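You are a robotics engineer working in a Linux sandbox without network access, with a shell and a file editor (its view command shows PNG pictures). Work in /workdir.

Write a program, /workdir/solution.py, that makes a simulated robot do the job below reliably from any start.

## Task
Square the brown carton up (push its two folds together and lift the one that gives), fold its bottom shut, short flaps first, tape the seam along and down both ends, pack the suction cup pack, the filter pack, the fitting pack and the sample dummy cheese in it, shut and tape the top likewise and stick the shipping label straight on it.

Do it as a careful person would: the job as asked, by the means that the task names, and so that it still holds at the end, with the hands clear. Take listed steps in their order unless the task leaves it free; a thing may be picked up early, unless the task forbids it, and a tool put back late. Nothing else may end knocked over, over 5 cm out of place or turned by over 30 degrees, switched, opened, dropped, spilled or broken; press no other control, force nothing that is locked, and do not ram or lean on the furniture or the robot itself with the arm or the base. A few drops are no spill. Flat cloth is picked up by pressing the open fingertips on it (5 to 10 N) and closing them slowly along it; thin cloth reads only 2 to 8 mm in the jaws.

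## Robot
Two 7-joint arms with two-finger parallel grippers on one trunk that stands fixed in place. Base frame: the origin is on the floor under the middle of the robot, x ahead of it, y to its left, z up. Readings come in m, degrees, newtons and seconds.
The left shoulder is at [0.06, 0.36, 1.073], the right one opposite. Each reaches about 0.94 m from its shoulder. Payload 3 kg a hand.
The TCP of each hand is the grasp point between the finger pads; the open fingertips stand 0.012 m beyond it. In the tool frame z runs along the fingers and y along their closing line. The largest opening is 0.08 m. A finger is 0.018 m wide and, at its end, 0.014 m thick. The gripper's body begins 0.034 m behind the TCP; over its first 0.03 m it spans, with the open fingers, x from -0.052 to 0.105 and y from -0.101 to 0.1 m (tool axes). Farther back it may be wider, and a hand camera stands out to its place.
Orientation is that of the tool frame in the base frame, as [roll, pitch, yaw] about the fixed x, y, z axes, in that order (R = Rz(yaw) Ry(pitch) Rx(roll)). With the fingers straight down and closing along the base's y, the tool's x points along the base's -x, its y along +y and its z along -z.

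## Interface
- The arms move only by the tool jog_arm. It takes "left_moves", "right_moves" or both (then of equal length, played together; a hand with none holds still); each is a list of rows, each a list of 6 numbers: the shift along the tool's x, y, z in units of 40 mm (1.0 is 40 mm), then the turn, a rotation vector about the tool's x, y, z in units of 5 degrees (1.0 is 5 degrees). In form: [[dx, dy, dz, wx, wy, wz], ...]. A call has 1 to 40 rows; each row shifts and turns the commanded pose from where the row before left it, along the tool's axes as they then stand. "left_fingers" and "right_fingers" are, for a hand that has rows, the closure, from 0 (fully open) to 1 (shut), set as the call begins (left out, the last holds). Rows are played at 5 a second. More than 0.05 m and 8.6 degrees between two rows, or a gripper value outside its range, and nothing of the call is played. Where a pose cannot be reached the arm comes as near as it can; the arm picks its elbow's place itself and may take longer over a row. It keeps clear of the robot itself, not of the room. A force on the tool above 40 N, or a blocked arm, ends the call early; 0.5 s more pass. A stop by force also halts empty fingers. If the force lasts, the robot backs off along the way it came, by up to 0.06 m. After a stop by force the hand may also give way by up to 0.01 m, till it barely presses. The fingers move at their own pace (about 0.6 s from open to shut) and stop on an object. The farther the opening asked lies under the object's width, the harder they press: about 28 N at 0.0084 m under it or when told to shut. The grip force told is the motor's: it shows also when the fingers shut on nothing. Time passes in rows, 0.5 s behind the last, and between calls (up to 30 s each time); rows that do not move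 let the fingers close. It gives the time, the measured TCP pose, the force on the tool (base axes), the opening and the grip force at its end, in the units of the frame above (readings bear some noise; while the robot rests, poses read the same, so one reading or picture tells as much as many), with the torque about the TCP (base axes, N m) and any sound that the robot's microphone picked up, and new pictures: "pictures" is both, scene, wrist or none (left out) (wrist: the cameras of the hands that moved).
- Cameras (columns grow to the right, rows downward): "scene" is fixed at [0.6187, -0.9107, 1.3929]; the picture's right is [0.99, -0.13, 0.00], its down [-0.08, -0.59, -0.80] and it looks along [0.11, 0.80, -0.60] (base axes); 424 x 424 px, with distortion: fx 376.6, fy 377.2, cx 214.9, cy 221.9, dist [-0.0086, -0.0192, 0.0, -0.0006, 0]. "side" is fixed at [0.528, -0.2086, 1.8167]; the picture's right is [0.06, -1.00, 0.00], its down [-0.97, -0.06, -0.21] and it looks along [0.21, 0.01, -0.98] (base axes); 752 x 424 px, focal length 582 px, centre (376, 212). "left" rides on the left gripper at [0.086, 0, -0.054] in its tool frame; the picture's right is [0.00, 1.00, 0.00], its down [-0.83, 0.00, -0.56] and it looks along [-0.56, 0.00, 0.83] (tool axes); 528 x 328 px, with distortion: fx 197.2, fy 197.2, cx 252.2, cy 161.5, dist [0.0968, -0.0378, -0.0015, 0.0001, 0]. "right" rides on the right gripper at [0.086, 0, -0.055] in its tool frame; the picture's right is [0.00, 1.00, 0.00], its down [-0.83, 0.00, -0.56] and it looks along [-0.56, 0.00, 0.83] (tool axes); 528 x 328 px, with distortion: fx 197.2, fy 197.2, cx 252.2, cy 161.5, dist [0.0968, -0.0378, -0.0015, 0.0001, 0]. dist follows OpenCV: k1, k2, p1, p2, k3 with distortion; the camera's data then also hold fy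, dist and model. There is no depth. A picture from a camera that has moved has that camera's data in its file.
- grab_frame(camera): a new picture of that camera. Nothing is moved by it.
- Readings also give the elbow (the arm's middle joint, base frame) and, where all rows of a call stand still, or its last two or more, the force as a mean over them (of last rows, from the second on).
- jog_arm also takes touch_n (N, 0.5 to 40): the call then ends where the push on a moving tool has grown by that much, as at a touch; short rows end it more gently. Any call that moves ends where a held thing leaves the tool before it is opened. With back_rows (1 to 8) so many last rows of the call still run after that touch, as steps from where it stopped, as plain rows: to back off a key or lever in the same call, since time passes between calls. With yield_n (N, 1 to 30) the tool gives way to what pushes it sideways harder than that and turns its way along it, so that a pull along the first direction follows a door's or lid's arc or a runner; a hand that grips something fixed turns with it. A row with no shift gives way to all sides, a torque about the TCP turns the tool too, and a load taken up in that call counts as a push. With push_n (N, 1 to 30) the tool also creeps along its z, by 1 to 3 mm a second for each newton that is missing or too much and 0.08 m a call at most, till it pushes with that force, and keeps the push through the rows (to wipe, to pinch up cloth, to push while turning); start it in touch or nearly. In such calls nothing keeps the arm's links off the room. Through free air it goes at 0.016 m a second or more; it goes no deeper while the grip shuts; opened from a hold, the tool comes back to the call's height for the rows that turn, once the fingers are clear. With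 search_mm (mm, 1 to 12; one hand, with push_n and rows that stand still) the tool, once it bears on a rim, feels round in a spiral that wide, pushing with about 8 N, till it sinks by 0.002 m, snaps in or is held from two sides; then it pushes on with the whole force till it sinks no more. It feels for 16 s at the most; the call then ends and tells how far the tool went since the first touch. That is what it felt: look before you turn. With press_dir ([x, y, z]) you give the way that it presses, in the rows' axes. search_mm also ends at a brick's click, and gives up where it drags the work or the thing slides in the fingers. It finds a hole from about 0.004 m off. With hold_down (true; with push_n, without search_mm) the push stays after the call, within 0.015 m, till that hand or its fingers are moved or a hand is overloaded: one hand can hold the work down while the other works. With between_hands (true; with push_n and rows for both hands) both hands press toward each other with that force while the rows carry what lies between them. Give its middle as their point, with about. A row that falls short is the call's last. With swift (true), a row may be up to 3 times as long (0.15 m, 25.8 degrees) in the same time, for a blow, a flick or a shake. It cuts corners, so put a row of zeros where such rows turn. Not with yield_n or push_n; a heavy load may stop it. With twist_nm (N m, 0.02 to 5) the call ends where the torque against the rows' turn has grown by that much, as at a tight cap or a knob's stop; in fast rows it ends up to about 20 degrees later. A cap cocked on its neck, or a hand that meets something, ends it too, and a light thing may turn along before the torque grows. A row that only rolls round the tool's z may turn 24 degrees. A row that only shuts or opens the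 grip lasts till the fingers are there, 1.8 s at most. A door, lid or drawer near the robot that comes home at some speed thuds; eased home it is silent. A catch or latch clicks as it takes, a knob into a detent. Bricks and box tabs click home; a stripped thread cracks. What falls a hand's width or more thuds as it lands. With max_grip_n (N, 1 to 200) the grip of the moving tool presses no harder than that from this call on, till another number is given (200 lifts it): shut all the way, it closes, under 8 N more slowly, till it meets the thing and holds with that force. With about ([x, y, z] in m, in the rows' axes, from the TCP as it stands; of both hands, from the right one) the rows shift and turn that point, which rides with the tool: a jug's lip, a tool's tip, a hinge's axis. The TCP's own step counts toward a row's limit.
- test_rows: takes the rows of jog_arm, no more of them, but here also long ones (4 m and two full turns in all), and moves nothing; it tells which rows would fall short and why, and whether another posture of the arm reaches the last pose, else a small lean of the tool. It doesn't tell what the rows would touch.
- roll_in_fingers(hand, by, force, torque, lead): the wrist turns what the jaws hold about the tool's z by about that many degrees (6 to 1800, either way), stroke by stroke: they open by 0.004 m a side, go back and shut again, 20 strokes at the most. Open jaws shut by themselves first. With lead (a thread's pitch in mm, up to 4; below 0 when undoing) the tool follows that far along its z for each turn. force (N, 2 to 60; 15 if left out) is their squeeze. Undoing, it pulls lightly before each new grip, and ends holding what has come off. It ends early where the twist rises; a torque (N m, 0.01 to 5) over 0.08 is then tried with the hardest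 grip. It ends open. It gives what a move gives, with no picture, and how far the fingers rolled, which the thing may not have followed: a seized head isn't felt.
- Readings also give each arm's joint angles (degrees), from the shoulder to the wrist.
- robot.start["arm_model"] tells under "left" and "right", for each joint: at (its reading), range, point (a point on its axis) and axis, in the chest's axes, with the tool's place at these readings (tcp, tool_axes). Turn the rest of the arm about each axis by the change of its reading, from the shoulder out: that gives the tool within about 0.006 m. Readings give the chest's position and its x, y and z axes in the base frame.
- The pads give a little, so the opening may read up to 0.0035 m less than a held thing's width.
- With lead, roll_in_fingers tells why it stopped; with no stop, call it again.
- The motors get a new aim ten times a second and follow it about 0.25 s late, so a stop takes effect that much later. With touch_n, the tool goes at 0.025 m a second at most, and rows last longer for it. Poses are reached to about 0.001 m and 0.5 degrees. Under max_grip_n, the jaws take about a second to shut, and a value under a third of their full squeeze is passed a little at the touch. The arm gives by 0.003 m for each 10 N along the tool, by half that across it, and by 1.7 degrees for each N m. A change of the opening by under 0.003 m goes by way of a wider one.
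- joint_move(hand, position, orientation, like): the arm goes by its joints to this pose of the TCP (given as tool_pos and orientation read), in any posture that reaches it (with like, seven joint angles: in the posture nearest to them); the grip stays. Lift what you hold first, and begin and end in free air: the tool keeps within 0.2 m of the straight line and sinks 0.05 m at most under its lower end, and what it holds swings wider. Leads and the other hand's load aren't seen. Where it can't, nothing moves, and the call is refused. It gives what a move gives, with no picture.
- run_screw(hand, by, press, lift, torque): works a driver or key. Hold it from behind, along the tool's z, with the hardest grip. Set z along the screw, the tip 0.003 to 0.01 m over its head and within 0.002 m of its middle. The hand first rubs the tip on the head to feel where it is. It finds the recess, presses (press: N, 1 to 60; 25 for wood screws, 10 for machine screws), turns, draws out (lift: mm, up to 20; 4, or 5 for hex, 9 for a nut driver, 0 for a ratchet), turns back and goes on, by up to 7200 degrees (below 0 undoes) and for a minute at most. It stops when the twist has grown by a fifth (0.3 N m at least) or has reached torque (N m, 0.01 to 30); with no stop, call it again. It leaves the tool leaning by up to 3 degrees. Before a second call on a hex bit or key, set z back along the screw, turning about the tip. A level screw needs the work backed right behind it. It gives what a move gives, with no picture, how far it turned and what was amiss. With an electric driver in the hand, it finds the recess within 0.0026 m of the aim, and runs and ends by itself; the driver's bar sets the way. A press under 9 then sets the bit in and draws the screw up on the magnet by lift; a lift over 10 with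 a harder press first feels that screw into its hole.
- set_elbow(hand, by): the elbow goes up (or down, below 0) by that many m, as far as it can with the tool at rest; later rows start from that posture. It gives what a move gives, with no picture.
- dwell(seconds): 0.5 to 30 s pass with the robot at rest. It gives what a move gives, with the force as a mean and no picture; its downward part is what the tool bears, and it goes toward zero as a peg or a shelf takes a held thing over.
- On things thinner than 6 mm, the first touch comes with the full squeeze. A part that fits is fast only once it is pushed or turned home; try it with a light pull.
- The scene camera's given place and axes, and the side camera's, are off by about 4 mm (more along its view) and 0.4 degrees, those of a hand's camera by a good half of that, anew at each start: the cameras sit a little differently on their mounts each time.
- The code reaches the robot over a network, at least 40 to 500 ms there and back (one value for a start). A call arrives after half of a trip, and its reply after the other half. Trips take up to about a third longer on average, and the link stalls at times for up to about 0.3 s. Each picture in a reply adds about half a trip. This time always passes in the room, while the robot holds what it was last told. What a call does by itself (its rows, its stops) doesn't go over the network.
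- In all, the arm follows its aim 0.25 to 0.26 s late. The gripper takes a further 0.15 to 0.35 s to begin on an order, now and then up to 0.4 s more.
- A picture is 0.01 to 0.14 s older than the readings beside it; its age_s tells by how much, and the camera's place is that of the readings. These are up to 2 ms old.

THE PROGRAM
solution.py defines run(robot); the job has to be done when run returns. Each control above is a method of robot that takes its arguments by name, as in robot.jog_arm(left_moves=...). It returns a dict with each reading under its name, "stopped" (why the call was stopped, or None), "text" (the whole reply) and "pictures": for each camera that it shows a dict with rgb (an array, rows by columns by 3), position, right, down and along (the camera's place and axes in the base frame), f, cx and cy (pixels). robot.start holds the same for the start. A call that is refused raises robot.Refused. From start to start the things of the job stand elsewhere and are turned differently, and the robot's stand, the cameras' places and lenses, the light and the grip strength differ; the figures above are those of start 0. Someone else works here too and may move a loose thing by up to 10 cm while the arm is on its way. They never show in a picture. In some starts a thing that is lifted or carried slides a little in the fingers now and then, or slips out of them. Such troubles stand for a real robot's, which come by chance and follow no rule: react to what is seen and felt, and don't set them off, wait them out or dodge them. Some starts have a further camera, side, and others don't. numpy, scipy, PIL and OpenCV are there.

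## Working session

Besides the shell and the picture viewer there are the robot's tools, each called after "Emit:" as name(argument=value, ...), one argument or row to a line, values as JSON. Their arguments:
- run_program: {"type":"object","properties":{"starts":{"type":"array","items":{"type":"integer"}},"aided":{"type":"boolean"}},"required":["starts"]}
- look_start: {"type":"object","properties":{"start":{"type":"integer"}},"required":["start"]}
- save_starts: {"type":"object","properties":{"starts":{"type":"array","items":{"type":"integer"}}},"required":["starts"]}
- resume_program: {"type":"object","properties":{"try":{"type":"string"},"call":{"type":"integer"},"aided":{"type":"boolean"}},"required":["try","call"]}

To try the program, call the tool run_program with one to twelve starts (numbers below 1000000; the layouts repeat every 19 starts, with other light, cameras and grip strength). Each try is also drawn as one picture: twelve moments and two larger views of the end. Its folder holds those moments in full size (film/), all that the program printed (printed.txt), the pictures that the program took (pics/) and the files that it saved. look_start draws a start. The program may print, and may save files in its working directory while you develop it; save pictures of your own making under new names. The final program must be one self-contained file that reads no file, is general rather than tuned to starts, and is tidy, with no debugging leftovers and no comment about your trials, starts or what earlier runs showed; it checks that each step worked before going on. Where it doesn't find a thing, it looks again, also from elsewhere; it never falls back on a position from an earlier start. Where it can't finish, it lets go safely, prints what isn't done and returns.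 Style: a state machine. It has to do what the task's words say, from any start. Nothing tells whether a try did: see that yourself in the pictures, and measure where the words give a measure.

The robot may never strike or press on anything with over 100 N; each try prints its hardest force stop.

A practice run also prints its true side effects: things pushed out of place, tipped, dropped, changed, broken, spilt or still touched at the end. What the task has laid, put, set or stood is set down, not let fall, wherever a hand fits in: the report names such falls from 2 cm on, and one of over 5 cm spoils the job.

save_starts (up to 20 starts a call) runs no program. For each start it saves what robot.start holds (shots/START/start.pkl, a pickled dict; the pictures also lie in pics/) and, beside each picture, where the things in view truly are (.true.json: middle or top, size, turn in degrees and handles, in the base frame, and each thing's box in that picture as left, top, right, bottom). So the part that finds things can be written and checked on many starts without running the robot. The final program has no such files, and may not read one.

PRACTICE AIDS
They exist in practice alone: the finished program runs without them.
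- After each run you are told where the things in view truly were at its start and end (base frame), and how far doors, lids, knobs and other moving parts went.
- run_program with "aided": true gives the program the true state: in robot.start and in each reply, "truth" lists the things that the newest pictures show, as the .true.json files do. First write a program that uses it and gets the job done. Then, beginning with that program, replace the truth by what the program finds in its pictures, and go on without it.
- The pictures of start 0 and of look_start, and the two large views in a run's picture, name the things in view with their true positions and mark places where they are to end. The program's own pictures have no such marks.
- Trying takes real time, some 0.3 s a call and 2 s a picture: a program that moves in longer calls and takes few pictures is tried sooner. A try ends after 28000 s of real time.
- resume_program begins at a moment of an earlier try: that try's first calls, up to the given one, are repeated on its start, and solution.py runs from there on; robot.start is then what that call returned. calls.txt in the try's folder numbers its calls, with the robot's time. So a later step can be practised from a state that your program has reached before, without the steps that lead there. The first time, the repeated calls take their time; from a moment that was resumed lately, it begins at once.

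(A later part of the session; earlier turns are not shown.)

```bash
cd /workdir
sed -n '/DROP/,$p' runs/064_start95/log.txt | grep -v "look right\|find gun" | sed 's/ q\[[-0-9 ]*\]//g' | cut -c1-170 | sed -n '1,75p'; cat src/p4_box.py
```

```text
DROP ('aim_gun', 0, 0.85) 26 30
# 124 aim_gun:1833 t=352 R[0.775 -0.257 1.164] F[-0.7 -0.1 -3.4] w0.0221 g23
# 125 aim_gun:1833 t=355 R[0.776 -0.258 1.164] F[-0.1 0.9 -0.3] w0.0316 g4
# 126 aim_gun:1833 t=358 R[0.776 -0.257 1.164] F[1.4 -0.8 -0.8] w0.0479 g1
# 127 aim_gun:1833 t=360 R[0.775 -0.258 1.166] F[2.3 1.0 4.3] w0.0420 g22
PRINT aim_gun: the held thing left the tool (injected)
STATE return_gun call 127 t=360 07:06:13
# 128 return_gun:1946 t=362 R[0.686 -0.367 1.148] F[0.2 -2.4 0.1] w0.0279 g17 STOP stopped in row 9 (right hand): the force on the tool passed its limit at 42 N (the read
PRINT return_gun: stopped in row 9 (right hand): the force on the tool passed its limit at 42 N (the readings are from after the stop); the commanded pose is now the meas
STATE return_gun call 128 t=362 07:06:19
# 129 return_gun:1946 t=366 R[0.638 -0.462 0.941] F[0.9 0.0 0.1] w0.0000 g18 >>heard: thud STOP stopped in row 13 (right hand): the held thing left the tool; the commande
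PRINT return_gun: stopped in row 13 (right hand): the held thing left the tool; the commanded pose is now the measured one
STATE return_gun call 129 t=366 07:06:26
# 130 travel:1320 t=369 R[0.682 -0.558 0.991] F[0.0 -0.5 0.3] w0.0797 g0
STATE take_gun call 131 t=369 07:06:33
# 132 travel:1320 t=371 R[0.684 -0.479 0.989] F[-0.4 -0.4 1.0] w0.0797 g0
# 134 travel_down:1502 t=375 R[0.664 -0.489 0.802] F[0.1 0.4 0.2] w0.0557 g0
# 135 reach_in:1344 t=377 R[0.660 -0.489 0.769] F[-0.2 0.1 -0.3] w0.0557 g0
# 136 take_gun:1785 t=379 R[0.660 -0.489 0.769] F[0.8 -0.3 -0.1] w0.0219 g23
# 137 take_gun:1788 t=382 R[0.662 -0.490 0.877] F[-0.1 0.7 -4.5] w0.0219 g23
STATE aim_gun call 137 t=382 07:06:58
# 138 aim_gun:1833 t=391 R[0.820 -0.207 1.155] F[0.1 -0.6 -4.0] w0.0219 g23
# 139 look left ['g', 'aim_gun']
    roller -0.0015 tilt 41.0 90
# 140 aim_gun:1844 t=394 R[0.848 -0.208 1.078] F[0.9 0.8 -4.4] w0.0219 g23
# 141 roller_touch:1824 t=397 R[0.832 -0.208 1.077] F[1.2 -0.1 -3.8] w0.0219 g23 STOP touch
    rollerplace 0.1218 -0.0459
STATE tape_far_half call 141 t=397 07:07:38
    rollerplace 0.1205 -0.0459
# 142 roll_on_end:1863 t=398 R[0.829 -0.208 1.077] F[2.7 0.5 -3.5] w0.0219 g23
# 143 roll_on_end:1863 t=400 R[0.826 -0.208 1.078] F[5.0 -0.1 -4.7] w0.0222 g23
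# 144 roll_on_end:1863 t=402 R[0.825 -0.208 1.077] F[5.0 0.5 -3.8] w0.0223 g23
# 145 roll_on_end:1863 t=403 R[0.823 -0.208 1.078] F[4.0 0.3 -4.3] w0.0223 g22
# 146 roll_on_end:1863 t=405 R[0.820 -0.209 1.088] F[3.1 -0.4 -4.8] w0.0227 g23 >>heard: rip
# 147 roll_on_end:1863 t=407 R[0.818 -0.209 1.098] F[3.5 0.6 -4.8] w0.0229 g23 >>heard: rip
# 148 roll_on_end:1863 t=409 R[0.813 -0.209 1.108] F[5.2 0.5 -3.5] w0.0233 g23
# 149 roll_on_end:1863 t=411 R[0.813 -0.209 1.118] F[4.5 -0.2 -4.8] w0.0234 g23 >>heard: rip
# 150 tape_far_half:1887 t=413 R[0.817 -0.207 1.117] F[0.6 0.2 -4.3] w0.0220 g22
# 151 tape_far_half:1890 t=416 R[0.786 -0.205 1.143] F[3.5 0.6 -2.4] w0.0220 g23
# 152 roller_touch:1824 t=418 R[0.785 -0.206 1.132] F[2.5 0.1 -1.3] w0.0220 g22 STOP touch
    rollerplace 0.1068 0.0096
# 153 roll:1870 t=419 R[0.791 -0.208 1.133] F[2.6 -0.8 -0.2] w0.0220 g23
# 154 roll:1870 t=421 R[0.772 -0.206 1.132] F[3.9 -0.6 -0.7] w0.0236 g23
# 155 roll:1870 t=424 R[0.747 -0.206 1.131] F[6.1 0.1 -3.3] w0.0265 g23
# 156 roll:1870 t=426 R[0.724 -0.207 1.129] F[6.9 0.3 -3.6] w0.0292 g23
STATE shift_hold call 156 t=426 07:08:35
# 157 shift_hold:1901 t=430 L[0.699 -0.089 0.972] F[0.2 -0.2 0.1] w0.0562 g0
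# 158 shift_hold:1904 t=432 L[0.696 -0.141 0.937] F[-0.3 2.6 6.3] w0.0561 g0
# 159 shift_hold:1905 t=434 L[0.696 -0.142 0.928] F[0.5 1.5 13.5] w0.0561 g0
STATE tape_near_half call 159 t=434 07:08:52
# 160 roll:1870 t=437 R[0.677 -0.207 1.125] F[0.1 -0.5 -4.2] w0.0218 g23
# 161 roll:1870 t=440 R[0.618 -0.206 1.117] F[4.7 0.1 -3.7] w0.0223 g23
# 162 roll:1870 t=443 R[0.553 -0.206 1.104] F[1.9 -0.4 2.6] w0.0239 g23
# 163 roll:1870 t=446 R[0.502 -0.204 1.088] F[0.8 1.4 -0.3] w0.0239 g23
# 164 roll:1870 t=449 R[0.465 -0.208 1.064] F[1.4 0.2 2.4] w0.0234 g23
# 165 roll:1870 t=451 R[0.444 -0.208 1.058] F[0.1 -0.2 0.8] w0.0239 g23
STATE cut_tape call 165 t=451 07:09:28
# 166 cut_tape:1916 t=454 R[0.419 -0.206 1.046] F[-0.7 0.7 3.8] w0.0250 g23
# 167 roller_touch:1824 t=455 R[0.418 -0.205 1.047] F[-0.7 0.6 0.5] w0.0245 g23 STOP touch
    rollerplace -0.1247 -0.0055
    rollerplace -0.1247 -0.0055
# 168 roll_on_end:1863 t=456 R[0.421 -0.206 1.048] F[-2.1 0.0 2.2] w0.0242 g23
# 169 roll_on_end:1863 t=458 R[0.425 -0.206 1.051] F[-2.3 -0.6 1.0] w0.0238 g23
# 170 roll_on_end:1863 t=460 R[0.429 -0.206 1.055] F[-0.6 0.0 -0.7] w0.0236 g23
# 171 roll_on_end:1863 t=462 R[0.431 -0.205 1.055] F[-2.0 -0.8 1.6] w0.0235 g23
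# 172 roll_on_end:1863 t=464 R[0.430 -0.206 1.046] F[-4.5 -0.3 5.6] w0.0236 g23
# 173 roll_on_end:1863 t=466 R[0.430 -0.206 1.032] F[-2.5 -0.1 5.5] w0.0243 g23
# 174 roll_on_end:1863 t=468 R[0.430 -0.205 1.022] F[-2.5 -0.3 4.8] w0.0255 g23
# 175 roll_on_end:1863 t=470 R[0.430 -0.206 1.011] F[-2.2 0.3 4.6] w0.0261 g23
# 176 cut_tape:1924 t=472 R[0.441 -0.205 1.024] F[-1.6 0.3 4.2] w0.0270 g23
# 177 cut_tape:1924 t=474 R[0.452 -0.206 1.038] F[-2.2 0.7 5.3] w0.0277 g23
# 178 cut_tape:1924 t=476 R[0.460 -0.206 1.046] F[-1.8 -0.7 6.4] w0.0283 g23
# 179 cut_tape:1924 t=477 R[0.466 -0.205 1.052] F[-3.4 0.3 7.7] w0.0293 g22
# 180 cut_tape:1924 t=479 R[0.473 -0.206 1.058] F[-2.7 -0.8 6.9] w0.0299 g23
# 181 cut_tape:1924 t=480 R[0.479 -0.207 1.063] F[-4.2 -0.2 8.9] w0.0304 g23


# ---------------------------------------------------------------- finding the standing carton

class Edge(NamedTuple):
    """A pair of level edges of the carton: along its seam or not, how far off its middle, and above its rim."""
    lengthwise: bool
    offset: float
    height: float

    def points(self, yaw, skew):
        along, across = heading(yaw)[:2], heading(yaw + 90 + skew)[:2]
        run, aside = (0.098 * along, across) if self.lengthwise else (0.068 * across, along)
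        return np.vstack([np.linspace(-1, 1, 15)[:, None] * run + side * self.offset * aside for side in (1, -1)])

    def contrast(self, shot, grid, yaw, skew):
        """How much each point of a level grid, raised to this edge's height, looks like such an edge."""
        view = cv2.GaussianBlur(np.log(shot.sample(shot.colour, grid + self.height * Z) + 8), (0, 0), 0.9)
        normal = heading(yaw + 90 if self.lengthwise else yaw + skew)
        slope = sum(cv2.Sobel(view, cv2.CV_32F, *order) * float(part) for order, part in zip(((1, 0), (0, 1)), normal))
        slope = np.sqrt(np.mean(slope ** 2, axis=2)) / 8
        seen = cv2.erode(shot.sample(shot.seen, grid + self.height * Z), np.ones((7, 7), np.uint8))
        return slope / (slope + 0.03) * seen


# What shows of the carton from above, by the state of the flaps that are uppermost.
RIM_EDGES = (Edge(True, 0.0775, 0.001), Edge(False, 0.107, 0.0))
OUTLINES = {"up": (Edge(True, 0.0765, 0.076), Edge(False, 0.1065, 0.072)),
            "spread": (Edge(True, 0.075, 0.0), Edge(False, 0.1065, 0.072)),
            "folding": RIM_EDGES, "ajar": (*RIM_EDGES, Edge(True, 0.0235, 0.0545)),
            "shut": (*RIM_EDGES, Edge(True, 0.0, 0.002)), "taped": RIM_EDGES}


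def find_box(shot, box, skew, flaps, reach):
    """The carton within reach of where it was, and by how much it is out of square; the place holds the score."""
    edges, half = OUTLINES[flaps], round(0.17 + reach, 3)
    grid = level_grid(box.p, (half, half), 0.001)
    maps = [edge.contrast(shot, grid, box.yaw, skew) for edge in edges]
    best = 0.0, np.zeros(2), box.yaw, skew
    for span, step, turns, turn, blur in ((reach, 0.004, 3 + int(40 * reach), 2.5, 3.0), (0.005, 0.001, 3, 0.8, 1.8),
                                          (0.0012, 0.0004, 3, 0.25, 1.5)):
        blurred = [cv2.GaussianBlur(image, (0, 0), blur) for image in maps]
        shifts = level_grid((*best[1], 0), (span, span), step).reshape(-1, 3)[:, :2]
        doubt = 0.08 * np.linalg.norm(shifts, axis=1) / reach
        steps, found = turn * np.arange(-turns, turns + 1), []
        for yaw in best[2] + steps:
            for shear in best[3] + 1.6 * steps if flaps == "up" else [skew]:
                cells = [(1000 * (shifts[:, None] + edge.points(yaw, shear) + half)).astype(np.float32) for edge in edges]
                score = np.mean([cv2.remap(image, cell, None, cv2.INTER_LINEAR).mean(axis=1)
                                 for image, cell in zip(blurred, cells)], axis=0)
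                i = np.argmax(score - doubt)
                found.append((score[i] - doubt[i], shifts[i], yaw, shear, score[i]))
        best = max(found, key=lambda option: option[0])
    _, shift, yaw, shear, score = best
    return Place(box.p + (*shift, 0), float(yaw), float(score)), float(shear)


def tape_contrast(shot, box, stations):
    """How much deeper than the card beside it the seam's colour is at each of these places (along, up)."""
    rgb = shot.sample(shot.colour, [[box.at(a, b, h) for b in np.linspace(-0.05, 0.05, 21)] for a, h in stations]) + 4
    depth = np.log(rgb[..., 0] / rgb[..., 2])
    return depth[:, 8:13].mean(axis=1) - depth[:, [0, 1, 2, -3, -2, -1]].mean(axis=1)
```

```bash
cd /workdir && wc -l src/*
```

```text
    48 src/dev0.py
   114 src/dev1.py
   267 src/p1_arms.py
   130 src/p2_shot.py
   311 src/p3_find.py
    62 src/p4_box.py
   367 src/p5_plan.py
  1105 src/p6_job.py
    23 src/t1.py
  2427 total
```

```bash
cd /workdir && sed -n 1,420p src/p6_job.py
```

```text
# ---------------------------------------------------------------- poses at the carton and with the tape gun
# A standing carton is a Place at the height of its long flaps' hinges, heading along its seam.

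def resting(hand, beside=-0.2):
    """Where an idle hand waits while the other one works at y = beside."""
    out = max(0.18 if hand == "left" else 0.6, SIDE[hand] * beside + 0.38)
    return pointing(np.array([0.66, SIDE[hand] * out, 1.07]), X, 105)


def on_flap(hinge, inward, fold, r, way, dip, face=1):
    """Fingertips on a flap's outer (1) or inner (-1) face, r from its hinge, when it is folded in by fold."""
    normal = face * (Z * sin(fold) - inward * cos(fold))
    pose = pointing(hinge + r * (inward * sin(fold) + Z * cos(fold)), way, dip)
    return pose.shifted(normal * (0.002 + 0.009 * abs(normal @ pose.R[:, 0])))


def on_long_flap(box, hand, a, fold, r, dip, face=1):
    inward = -SIDE[hand] * box.across
    return on_flap(box.at(a, SIDE[hand] * 0.076), inward, fold, r, inward, dip, face)


def long_flap_way(box, hand):
    """The poses in which a hand folds its long flap in from outside."""
    stages = [(-66, 0.056, 48), (-40, 0.056, 44), (-20, 0.056, 40), (0, 0.056, 38), (20, 0.053, 38),
              (40, 0.052, 38), (60, 0.05, 38), (75, 0.05, 38), (90, 0.05, 38)]
    return [on_long_flap(box, hand, 0.02 if hand == "left" else 0.04, *stage) for stage in stages]


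def on_short_flap(box, hand, fold, r):
    """The left hand works on the near short flap and the right one on the far one."""
    inward, dip = SIDE[hand] * box.along, 45 if hand == "left" else 90
    return on_flap(box.at(-SIDE[hand] * 0.103, 0, -0.004), inward, fold, r, box.along, dip)


def on_wall(box, hand, half, dip, roll=0.0):
    """Open fingertips on the middle of a long wall, the carton being rolled about the line between the hands."""
    middle, inward = box.at(0, 0, -0.047), -SIDE[hand] * box.across
    pose = pointing(middle - inward * (half + 0.009 * abs(sin(dip))), inward, dip)
    return pose.turned(rot(box.across, roll), middle)


def label_place(box):
    """Where the label belongs: on the right half of the top, lengthwise."""
    return Place(box.at(0, -0.03), box.yaw)


def on_label(label, hand, a, h):
    """Fingertips over a label on the shut carton; the left hand leans to get that far."""
    pose = pointing(label.at(a, 0, h), -label.along, 75)
    return pose if hand == "right" else pose.turned(rot(label.along, -25), pose.tip).up(0.005)


def on_handle(middle, to_head, side, tilt):
    """The hand on the gun's handle, coming from that side of the gun and tilted toward its head."""
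    return Pose(middle + 0.026 * to_head, frame(to_head * sin(tilt) - side * cos(tilt), -to_head))


def on_lying_gun(gun, tilt=22):
    return on_handle(gun.at(0, 0, 0.029), gun.along, Z, tilt)


def on_gun(roller, way, lean, tilt, length):
    """The hand that holds the gun's roller at this place, the gun leaning ahead in the way it is drawn."""
    to_head, to_roll = -Z * cos(lean) - way * sin(lean), Z * sin(lean) - way * cos(lean)
    return on_handle(roller - length * to_head + 0.033 * to_roll, to_head, np.cross(to_head, to_roll), tilt)


# ---------------------------------------------------------------- the job

class Job:
    """The state machine. Each state does one step, checks it and returns the next state."""

    TABLE_GUESS = 0.74
    WIDTH, FLOOR = 0.153, 0.008
    GUN_WEIGHT = 4.0
    ROLLER_PUSH = 6.0
    TAPE_LEG = {False: 0.048, True: 0.043}
    RIM = {False: 0.172, True: 0.098}
    DAB_CLOSURE = {"left": 0.95, "right": 0.6}
    # After a setback in a state: the state to go on with, how often, and the hands that let go for it.
    RETRIES = {"survey": ("survey", 1, HANDS), "clear_room": ("clear_room", 6, HANDS),
               "lay_straight": ("lay_straight", 3, HANDS), "square_up": ("lay_straight", 3, HANDS),
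               "true_up": ("true_up", 3, HANDS), "spread_flaps": ("see_again", 3, HANDS),
               "fold_short_flaps": ("see_again", 3, HANDS), "fold_left_flap": ("see_again", 3, HANDS),
               "fold_right_flap": ("fold_right_flap", 3, ["right"]), "hold_flaps": ("see_again", 3, HANDS),
               "take_gun": ("take_gun", 5, ["right"]), "aim_gun": ("return_gun", 3, []),
               "tape_far_half": ("shift_hold", 2, []), "shift_hold": ("tape_near_half", 2, []),
               "tape_near_half": ("cut_tape", 2, []), "cut_tape": ("cut_tape", 4, []),
               "return_gun": ("return_gun", 4, []), "check_tape": ("see_again", 2, HANDS),
               "turn_over": ("see_again", 2, HANDS), "pack": ("check_packed", 8, HANDS),
               "check_packed": ("check_packed", 2, HANDS), "take_label": ("take_label", 3, HANDS),
               "lay_label": ("take_label", 2, HANDS), "pin_label": ("press_label", 1, HANDS),
               "press_label": ("press_label", 1, HANDS), "taping": ("return_gun", 3, ["left"]),
               "fetch_gun": ("fetch_gun", 3, HANDS)}
    TAPING = ("tape_far_half", "shift_hold", "tape_near_half", "cut_tape")

    def __init__(self, robot):
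        self.robot, self.arms = robot, Arms(robot)
        self.table, self.mount, self.wood = self.TABLE_GUESS, {}, {}
        self.cruise = 1.08
        self.site = self.spot = self.sheet_spot = self.lying = None
        self.box, self.skew, self.flaps, self.upright = None, 0.0, "up", False
        self.gun_home, self.gun_tilt, self.gun_length, self.roller_height = None, 0.0, 0.0, 0.0
        self.load, self.labeller, self.dragged, self.packed = None, None, None, []
        self.tries, self.setbacks = Counter(), Counter()
        self.undone = dict.fromkeys(["square the carton up", "shut and tape its bottom",
                                     *("pack the " + item.name for item in ITEMS),
                                     "shut and tape its top", "stick the label on"])

    def run(self):
        state = self.survey
        while state:
            self.tries[state.__name__] += 1
            try:
                state = state()
            except Exception as setback:
                print(f"{state.__name__}: {setback}")
                state = self.recover(state.__name__)
        print("Not done: " + "; ".join(self.undone) if self.undone else "The job is done.")

    def done(self, step):
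        self.undone.pop(step, None)

    # ------------------------------------------------------------ after a setback

    def recover(self, name):
        """Frees the hands and gives the state to go on with, or None to give up."""
        if name in self.TAPING and not (self.holds("right") and self.setbacks[name] < self.RETRIES[name][1]):
            name = "taping"
        self.setbacks[name] += 1
        following, limit, hands = self.RETRIES.get(name, (None, 0, HANDS))
        go_on = self.setbacks[name] <= limit
        if not go_on and name in ("take_gun", "return_gun", "fetch_gun") and self.flaps == "taped":
            following, hands, go_on = "check_tape", HANDS, True
        for hand in reversed(hands if go_on else HANDS):
            for step in (self.put_back, self.open_and_rise, self.stand_by):
                try:
                    self.arms.true_up(hand)
                    step(hand)
                except (Setback, self.robot.Refused) as setback:
                    print(f"while letting go: {setback}")
        if "left" in hands and self.flaps == "shut":
            self.flaps = "ajar"
        return getattr(self, following) if go_on else None

    def holds(self, hand):
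        return bool(self.load) and self.load.hand == hand and self.arms.width(hand) > 0.6 * self.load.width

    def put_back(self, hand):
        """Sets down what the hand still holds: where it came from or, if it is the carton, straight below."""
        arms, pose = self.arms, self.arms.aim[hand]
        if self.holds(hand) and self.load.pose is None:
            arms.go(hand, pose.up(-0.05), touch_n=2.5, step=0.004)
        elif self.holds(hand):
            if norm((pose.p - self.load.pose.p)[:2]) > 0.02:
                arms.go(hand, arms.within_reach(hand, pose.up(0.1)))
                self.travel(**{hand: self.load.pose.up(0.04)})
            self.set_down(self.load)
        if self.load and self.load.hand == hand:
            self.load = None

    def open_and_rise(self, hand):
        arms, pose = self.arms, self.arms.aim[hand]
        arms.grip(hand, max(1 - (arms.width(hand) + 0.02) / OPENING, 0), max_grip_n=200)
        if pose.p[2] < self.cruise:
            arms.go(hand, arms.within_reach(hand, pose.shifted(0.015 * Z - 0.04 * pose.R[:, 2])), step=0.015)

    def see_again(self):
        """Looks for the carton anew and takes the work on its flaps up where it broke off."""
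        self.see_box()
        return {"ajar": self.fold_right_flap, "taped": self.turn_over}.get(self.flaps, self.spread_flaps)

    # ------------------------------------------------------------ moving about and looking

    def travel(self, lf=None, rf=None, **goals):
        """Takes hands up, across above everything on the table and down to these poses."""
        arms, ways = self.arms, {}
        for hand, goal in goals.items():
            over = [pose.at_height(max(pose.p[2], self.cruise)) for pose in (arms.aim[hand], goal)]
            ways[hand] = [arms.within_reach(hand, pose) for pose in over] + [goal]
        arms.move(**ways, lf=lf, rf=rf, step=0.046, turn=8.1)
        arms.true_up(*goals)

    def stand_by(self, *hands, beside=-0.2):
        """Takes idle hands aside, well clear of work at y = beside, and out of a wound posture."""
        arms, goals = self.arms, {}
        for hand in hands:
            here, rest = arms.aim[hand].p, resting(hand, beside)
            if here[2] < rest.p[2] - 0.01 or SIDE[hand] * (rest.p[1] - here[1]) > 0.02:
                goals[hand] = rest
        stuck = False
        try:
            if goals:
                self.travel(**goals)
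        except Setback:
            stuck = True
            if any(arms.pose(hand).p[2] < self.cruise - 0.02 for hand in goals):
                raise
        for hand in hands:
            if arms.wound(hand) or stuck and hand in goals:
                arms.swing_to(hand, resting(hand, beside))

    def reach_in(self, force=6, **goals):
        """The last bit of an approach, which nothing may stop."""
        stopped = self.arms.move(**goals, touch_n=force, step=0.005)
        if stopped and max(norm(self.arms.pose(hand).p - goal.p) for hand, goal in goals.items()) > 0.004:
            raise Setback("a hand met something on its way in")

    def look(self, hand):
        """A picture from a hand's camera. The first one, with the fingers open, also calibrates it."""
        picture, tool = self.robot.grab_frame(camera=hand)["pictures"][hand], self.arms.pose(hand)
        if hand not in self.mount:
            self.mount[hand] = Shot(picture, tool).find_mount(Shot(self.robot.start["pictures"][hand], tool))
            self.wood[hand] = Shot(picture, tool).wood(self.table)
        return Shot(picture, tool, self.mount[hand]).balance(self.wood[hand])

    def look_from(self, hand, x, y, z=1.07, way=X):
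        pose = self.arms.within_reach(hand, pointing(np.array([x, y, z]), way, 105))
        self.travel(**{hand: pose, hand[0] + "f": 0})
        return self.look(hand)

    def search(self, name, find, views, shots=()):
        """What find sees in these pictures, or else from one of these views (hand, x, y)."""
        found = find(shots) if shots else None
        for hand, x, y in views:
            if found is None:
                self.stand_by(OTHER[hand], beside=y)
                found = find([self.look_from(hand, x, y)])
        if found is None:
            raise Setback(f"the {name} is not to be seen")
        return found

    def on_table(self, x, y):
        return np.array([x, y, self.table])

    def see_item(self, item, shots=()):
        return self.search(item.name, lambda s: item.find(s, self.on_table(0.72, 0.05), (0.22, 0.33)),
                           [("left", 0.66, 0.16), ("left", 0.74, 0.05), ("right", 0.7, -0.1), ("left", 0.6, 0.28),
                            ("right", 0.66, -0.35)], shots)

    def see_sheet(self, shots=()):
        return self.search("flat carton", lambda s: FLAT_CARTON.find(s, self.on_table(0.72, -0.3), (0.16, 0.2)),
                           [("right", 0.66, -0.28), ("right", 0.72, -0.36), ("right", 0.6, -0.2)], shots)

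    def see_gun(self):
        """The tape gun, if it lies ready to be taken; else None. The left hand may be holding flaps."""
        views = [(*self.site.gun.at(0.05)[:2], self.table + 0.24), (0.66, -0.6), (0.72, -0.52), (0.68, -0.72)]
        for view in views:
            gun = find_gun([self.look_from("right", *view)], self.on_table(0.78, -0.58), (0.22, 0.28))
            if gun:
                return gun if self.lies_ready(gun) else None
        return None

    def lies_ready(self, gun, spare=0.0):
        room = min(self.box.p[1] - max(gun.p[1], gun.at(0.128)[1]) - 0.19, gun.p[0] - 0.56,
                   self.arms.slack("right", on_lying_gun(gun).up(0.11)))
        return room > spare and abs(wrap(gun.yaw)) < 50 - 400 * spare

    def see_fallen_gun(self):
        """Looks behind and beside the carton for the gun, and gives its pose."""
        y, shots = self.box.p[1], []
        for view in ((0.78, y + 0.02), (0.8, y - 0.1, 1.07, Y), (0.78, y - 0.12), (0.62, y - 0.2), (0.68, -0.58)):
            shots.append(self.look_from("right", *view))
            for solid in [Solid(self.box, (0.112, 0.082), self.box.p[2] + 0.006), *self.site.loose()]:
                shots[-1].hide(solid.corners(self.table))
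        pose = GunModel().find(shots, self.on_table(0.76, -0.42), (0.26, 0.42))
        if pose is None:
            raise Setback("the tape gun is not to be seen")
        return pose

    def see_label(self, shots=()):
        return self.search("label", lambda s: LABEL.find(s, self.on_table(0.88, 0.05), (0.13, 0.25)),
                           [("left", 0.74, 0.1), ("right", 0.74, -0.1), ("left", 0.74, 0.22)], shots)

    def locate_box(self, shot):
        """Takes the standing carton's place from this picture, looking farther afield if it isn't plain nearby."""
        for reach, least in ((0.03 if self.flaps == "up" else 0.018, 0.46), (0.11, 0.35)):
            box, skew = find_box(shot, self.box, self.skew, self.flaps, reach)
            if box.score > least:
                self.box, self.skew = box, skew
                return True
        return False

    def see_box(self, way=X):
        """Looks down at the standing carton and gives the picture."""
        self.stand_by("left", beside=self.box.p[1])
        for aside, above in ((0.0, 0.17), (-0.05, 0.22)):
            shot = self.look_from("right", *self.box.at(0, aside, above), way)
            if self.locate_box(shot):
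                return shot
        raise Setback("the carton is not to be seen")

    # ------------------------------------------------------------ making room

    def survey(self):
        arms = self.arms
        arms.move(**{hand: arms.aim[hand].at_height(self.cruise) for hand in HANDS}, lf=0, rf=0)
        for hand in reversed(HANDS):
            arms.swing_to(hand, resting(hand))
        right, left = self.look("right"), self.look("left")
        middle = self.look_from("right", 0.66, -0.25)
        self.feel_table(self.see_sheet([middle]))
        items = {item: self.see_item(item, [left, middle]) for item in ITEMS}
        gun = self.search("tape gun", lambda shots: find_gun(shots, self.on_table(0.78, -0.6), (0.2, 0.24)),
                          [("right", 0.72, -0.52), ("right", 0.68, -0.72)], [right])
        self.site = Site(arms, self.table, [left, middle, right], items, self.see_sheet([middle]), gun,
                         self.see_label([left, middle]))
        self.spot, self.sheet_spot = self.site.work_spot(), self.site.squaring_spot()
        self.cruise = self.table + 0.2
        return self.clear_room

    def feel_table(self, sheet):
        """Finds the table's height by touching the flat carton."""
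        pose = pointing(sheet.at(0, 0, 0.013), sheet.across, 90)
        self.travel(right=self.arms.within_reach("right", pose.up(0.03)))
        if not self.arms.go("right", self.arms.aim["right"].up(-0.06), touch_n=3, step=0.005):
            raise Setback("the table is not to be felt")
        self.table = self.arms.pose("right").tip[2] - 0.013
        self.arms.go("right", self.arms.aim["right"].up(0.1))

    def clear_room(self):
        """Moves one item that is in the way of the carton, or that the carton would shut in."""
        site = self.site
        sweep = [block(place, (-0.19, 0.19), (-0.134, 0.134), 2) for place in site.slide_route(self.sheet_spot)[1:]]
        zone = site.work_zone(self.spot, self.sheet_spot) + sweep
        in_way = [item for item, place in site.items.items()
                  if min(solid.gap(footprint(place, *item.spans)).min() for solid in zone) < -0.004]
        shut_in = [item for item in ITEMS
                   if item not in in_way and self.tries[item.name] < 2 and site.shut_in(item, self.spot)]
        plans = (lambda item: site.carry(item, self.spot, zone + site.sheet(), site.sheet(), False),
                 lambda item: site.slide(item, site.sheet(), site.sheet(), item in in_way))
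        for plan in plans if self.tries["clear_room"] < 16 else ():
            for item in in_way + shut_in:
                move = plan(item)
                if move:
                    self.shift_item(item, *move, site.sheet())
                    return self.clear_room
        if in_way:
            raise Setback(f"the {in_way[0].name} can't be moved out of the way")
        return self.lay_straight

    def hover(self, item, grip):
        """Looks at an item from just above a grip. Gives the grip put right, or None if the item has moved."""
        hand, old, size = grip.hand, self.site.items[item], item.size
        self.stand_by(OTHER[hand], beside=grip.pose.p[1])
        self.travel(**{hand: grip.pose.up(0.09), hand[0] + "f": 0})
        new = self.site.items[item] = item.find([self.look(hand)], old.p, (0.13, 0.13)) or self.see_item(item)
        if norm(new.p - old.p) > 0.012 or abs(wrap(new.yaw - old.yaw, 180)) > 10 or item.size != size:
            return None
        return grip.moved(old, new)

    def pick(self, grip):
        arms, hand = self.arms, grip.hand
        self.travel_down(hand, grip.pose, grip.closure)
        self.reach_in(**{hand: grip.pose})
        self.load = grip
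        arms.grip(hand, 1)
        self.check_grip()
        arms.go(hand, grip.pose.up(LIFT), step=0.015)
        self.check_grip()

    def travel_down(self, hand, pose, closure):
        self.arms.go(hand, [self.arms.within_reach(hand, pose.up(0.09)), pose.up(0.032)], closure, step=0.015)

    def check_grip(self):
        hand, _, width = self.load
        if not -0.006 < self.arms.width(hand) - width < 0.004:
            raise Setback(f"the {hand} hand's jaws read {self.arms.width(hand):.3f} m instead of {width:.3f} m")

    def set_down(self, grip):
        """Lowers the load till the table bears it, and lets go."""
        self.arms.go(grip.hand, grip.pose.up(-0.008), touch_n=3, step=0.004)
        self.arms.grip(grip.hand, grip.closure)
        self.load = None

    def shift_item(self, item, grip, goal, solids):
        """Carries or slides an item to a new place and looks where it has come to lie."""
        arms, hand = self.arms, grip.hand
        end = grip.moved(self.site.items[item], goal)
        self.stand_by(OTHER[hand], beside=end.pose.p[1])
        grip = self.hover(item, grip)
        if grip is None:
            return
        if grip.width:
            low = self.site.low_way(item, grip, goal, solids)
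            self.pick(grip)
            if low:
                arms.go(hand, [end.pose.up(LIFT), end.pose.up(0.016)], step=0.025)
            else:
                self.travel(**{hand: end.pose.up(0.016)})
            self.load = end
            self.check_grip()
            self.set_down(end)
        else:
            self.travel_down(hand, grip.pose.up(-0.02), grip.closure)
            if not arms.go(hand, grip.pose.up(-0.025), touch_n=2, step=0.004):
                raise Setback(f"the {item.name} is not to be felt")
            arms.press(hand, 5)
            arms.press(hand, 5, to=arms.aim[hand].shifted(goal.p - self.site.items[item].p), step=0.006)
        self.tries[item.name] += 1
        self.site.items[item] = goal
        arms.go(hand, arms.within_reach(hand, arms.aim[hand].up(0.09)), step=0.02)
        arms.grip(hand, 0)
        self.site.items[item] = item.find([self.look(hand)], goal.p, (0.13, 0.13)) or self.see_item(item)

    # ------------------------------------------------------------ squaring the carton up

    def lay_straight(self):
        """Slides the flat carton under the fingertips to where both hands get at its folds."""
        arms, site, goal = self.arms, self.site, self.sheet_spot
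        self.stand_by("left")
        sheet = site.carton = self.see_sheet([self.look_from("right", *site.carton.p[:2], self.table + 0.23)])
        if norm(sheet.p - goal.p) < 0.014 and abs(sheet.yaw - goal.yaw) < min(2.5 + 0.5 * self.tries["lay_straight"], 6):
            return self.square_up
        if self.tries["lay_straight"] > 12:
            raise Setback("the flat carton doesn't come to lie straight")
        # The fingers slip on the card, so they turn ahead of it by as much as it lagged the last time.
        followed = np.clip((sheet.yaw - self.dragged[0]) / self.dragged[1], 0.35, 0.9) if self.dragged else 0.9
```

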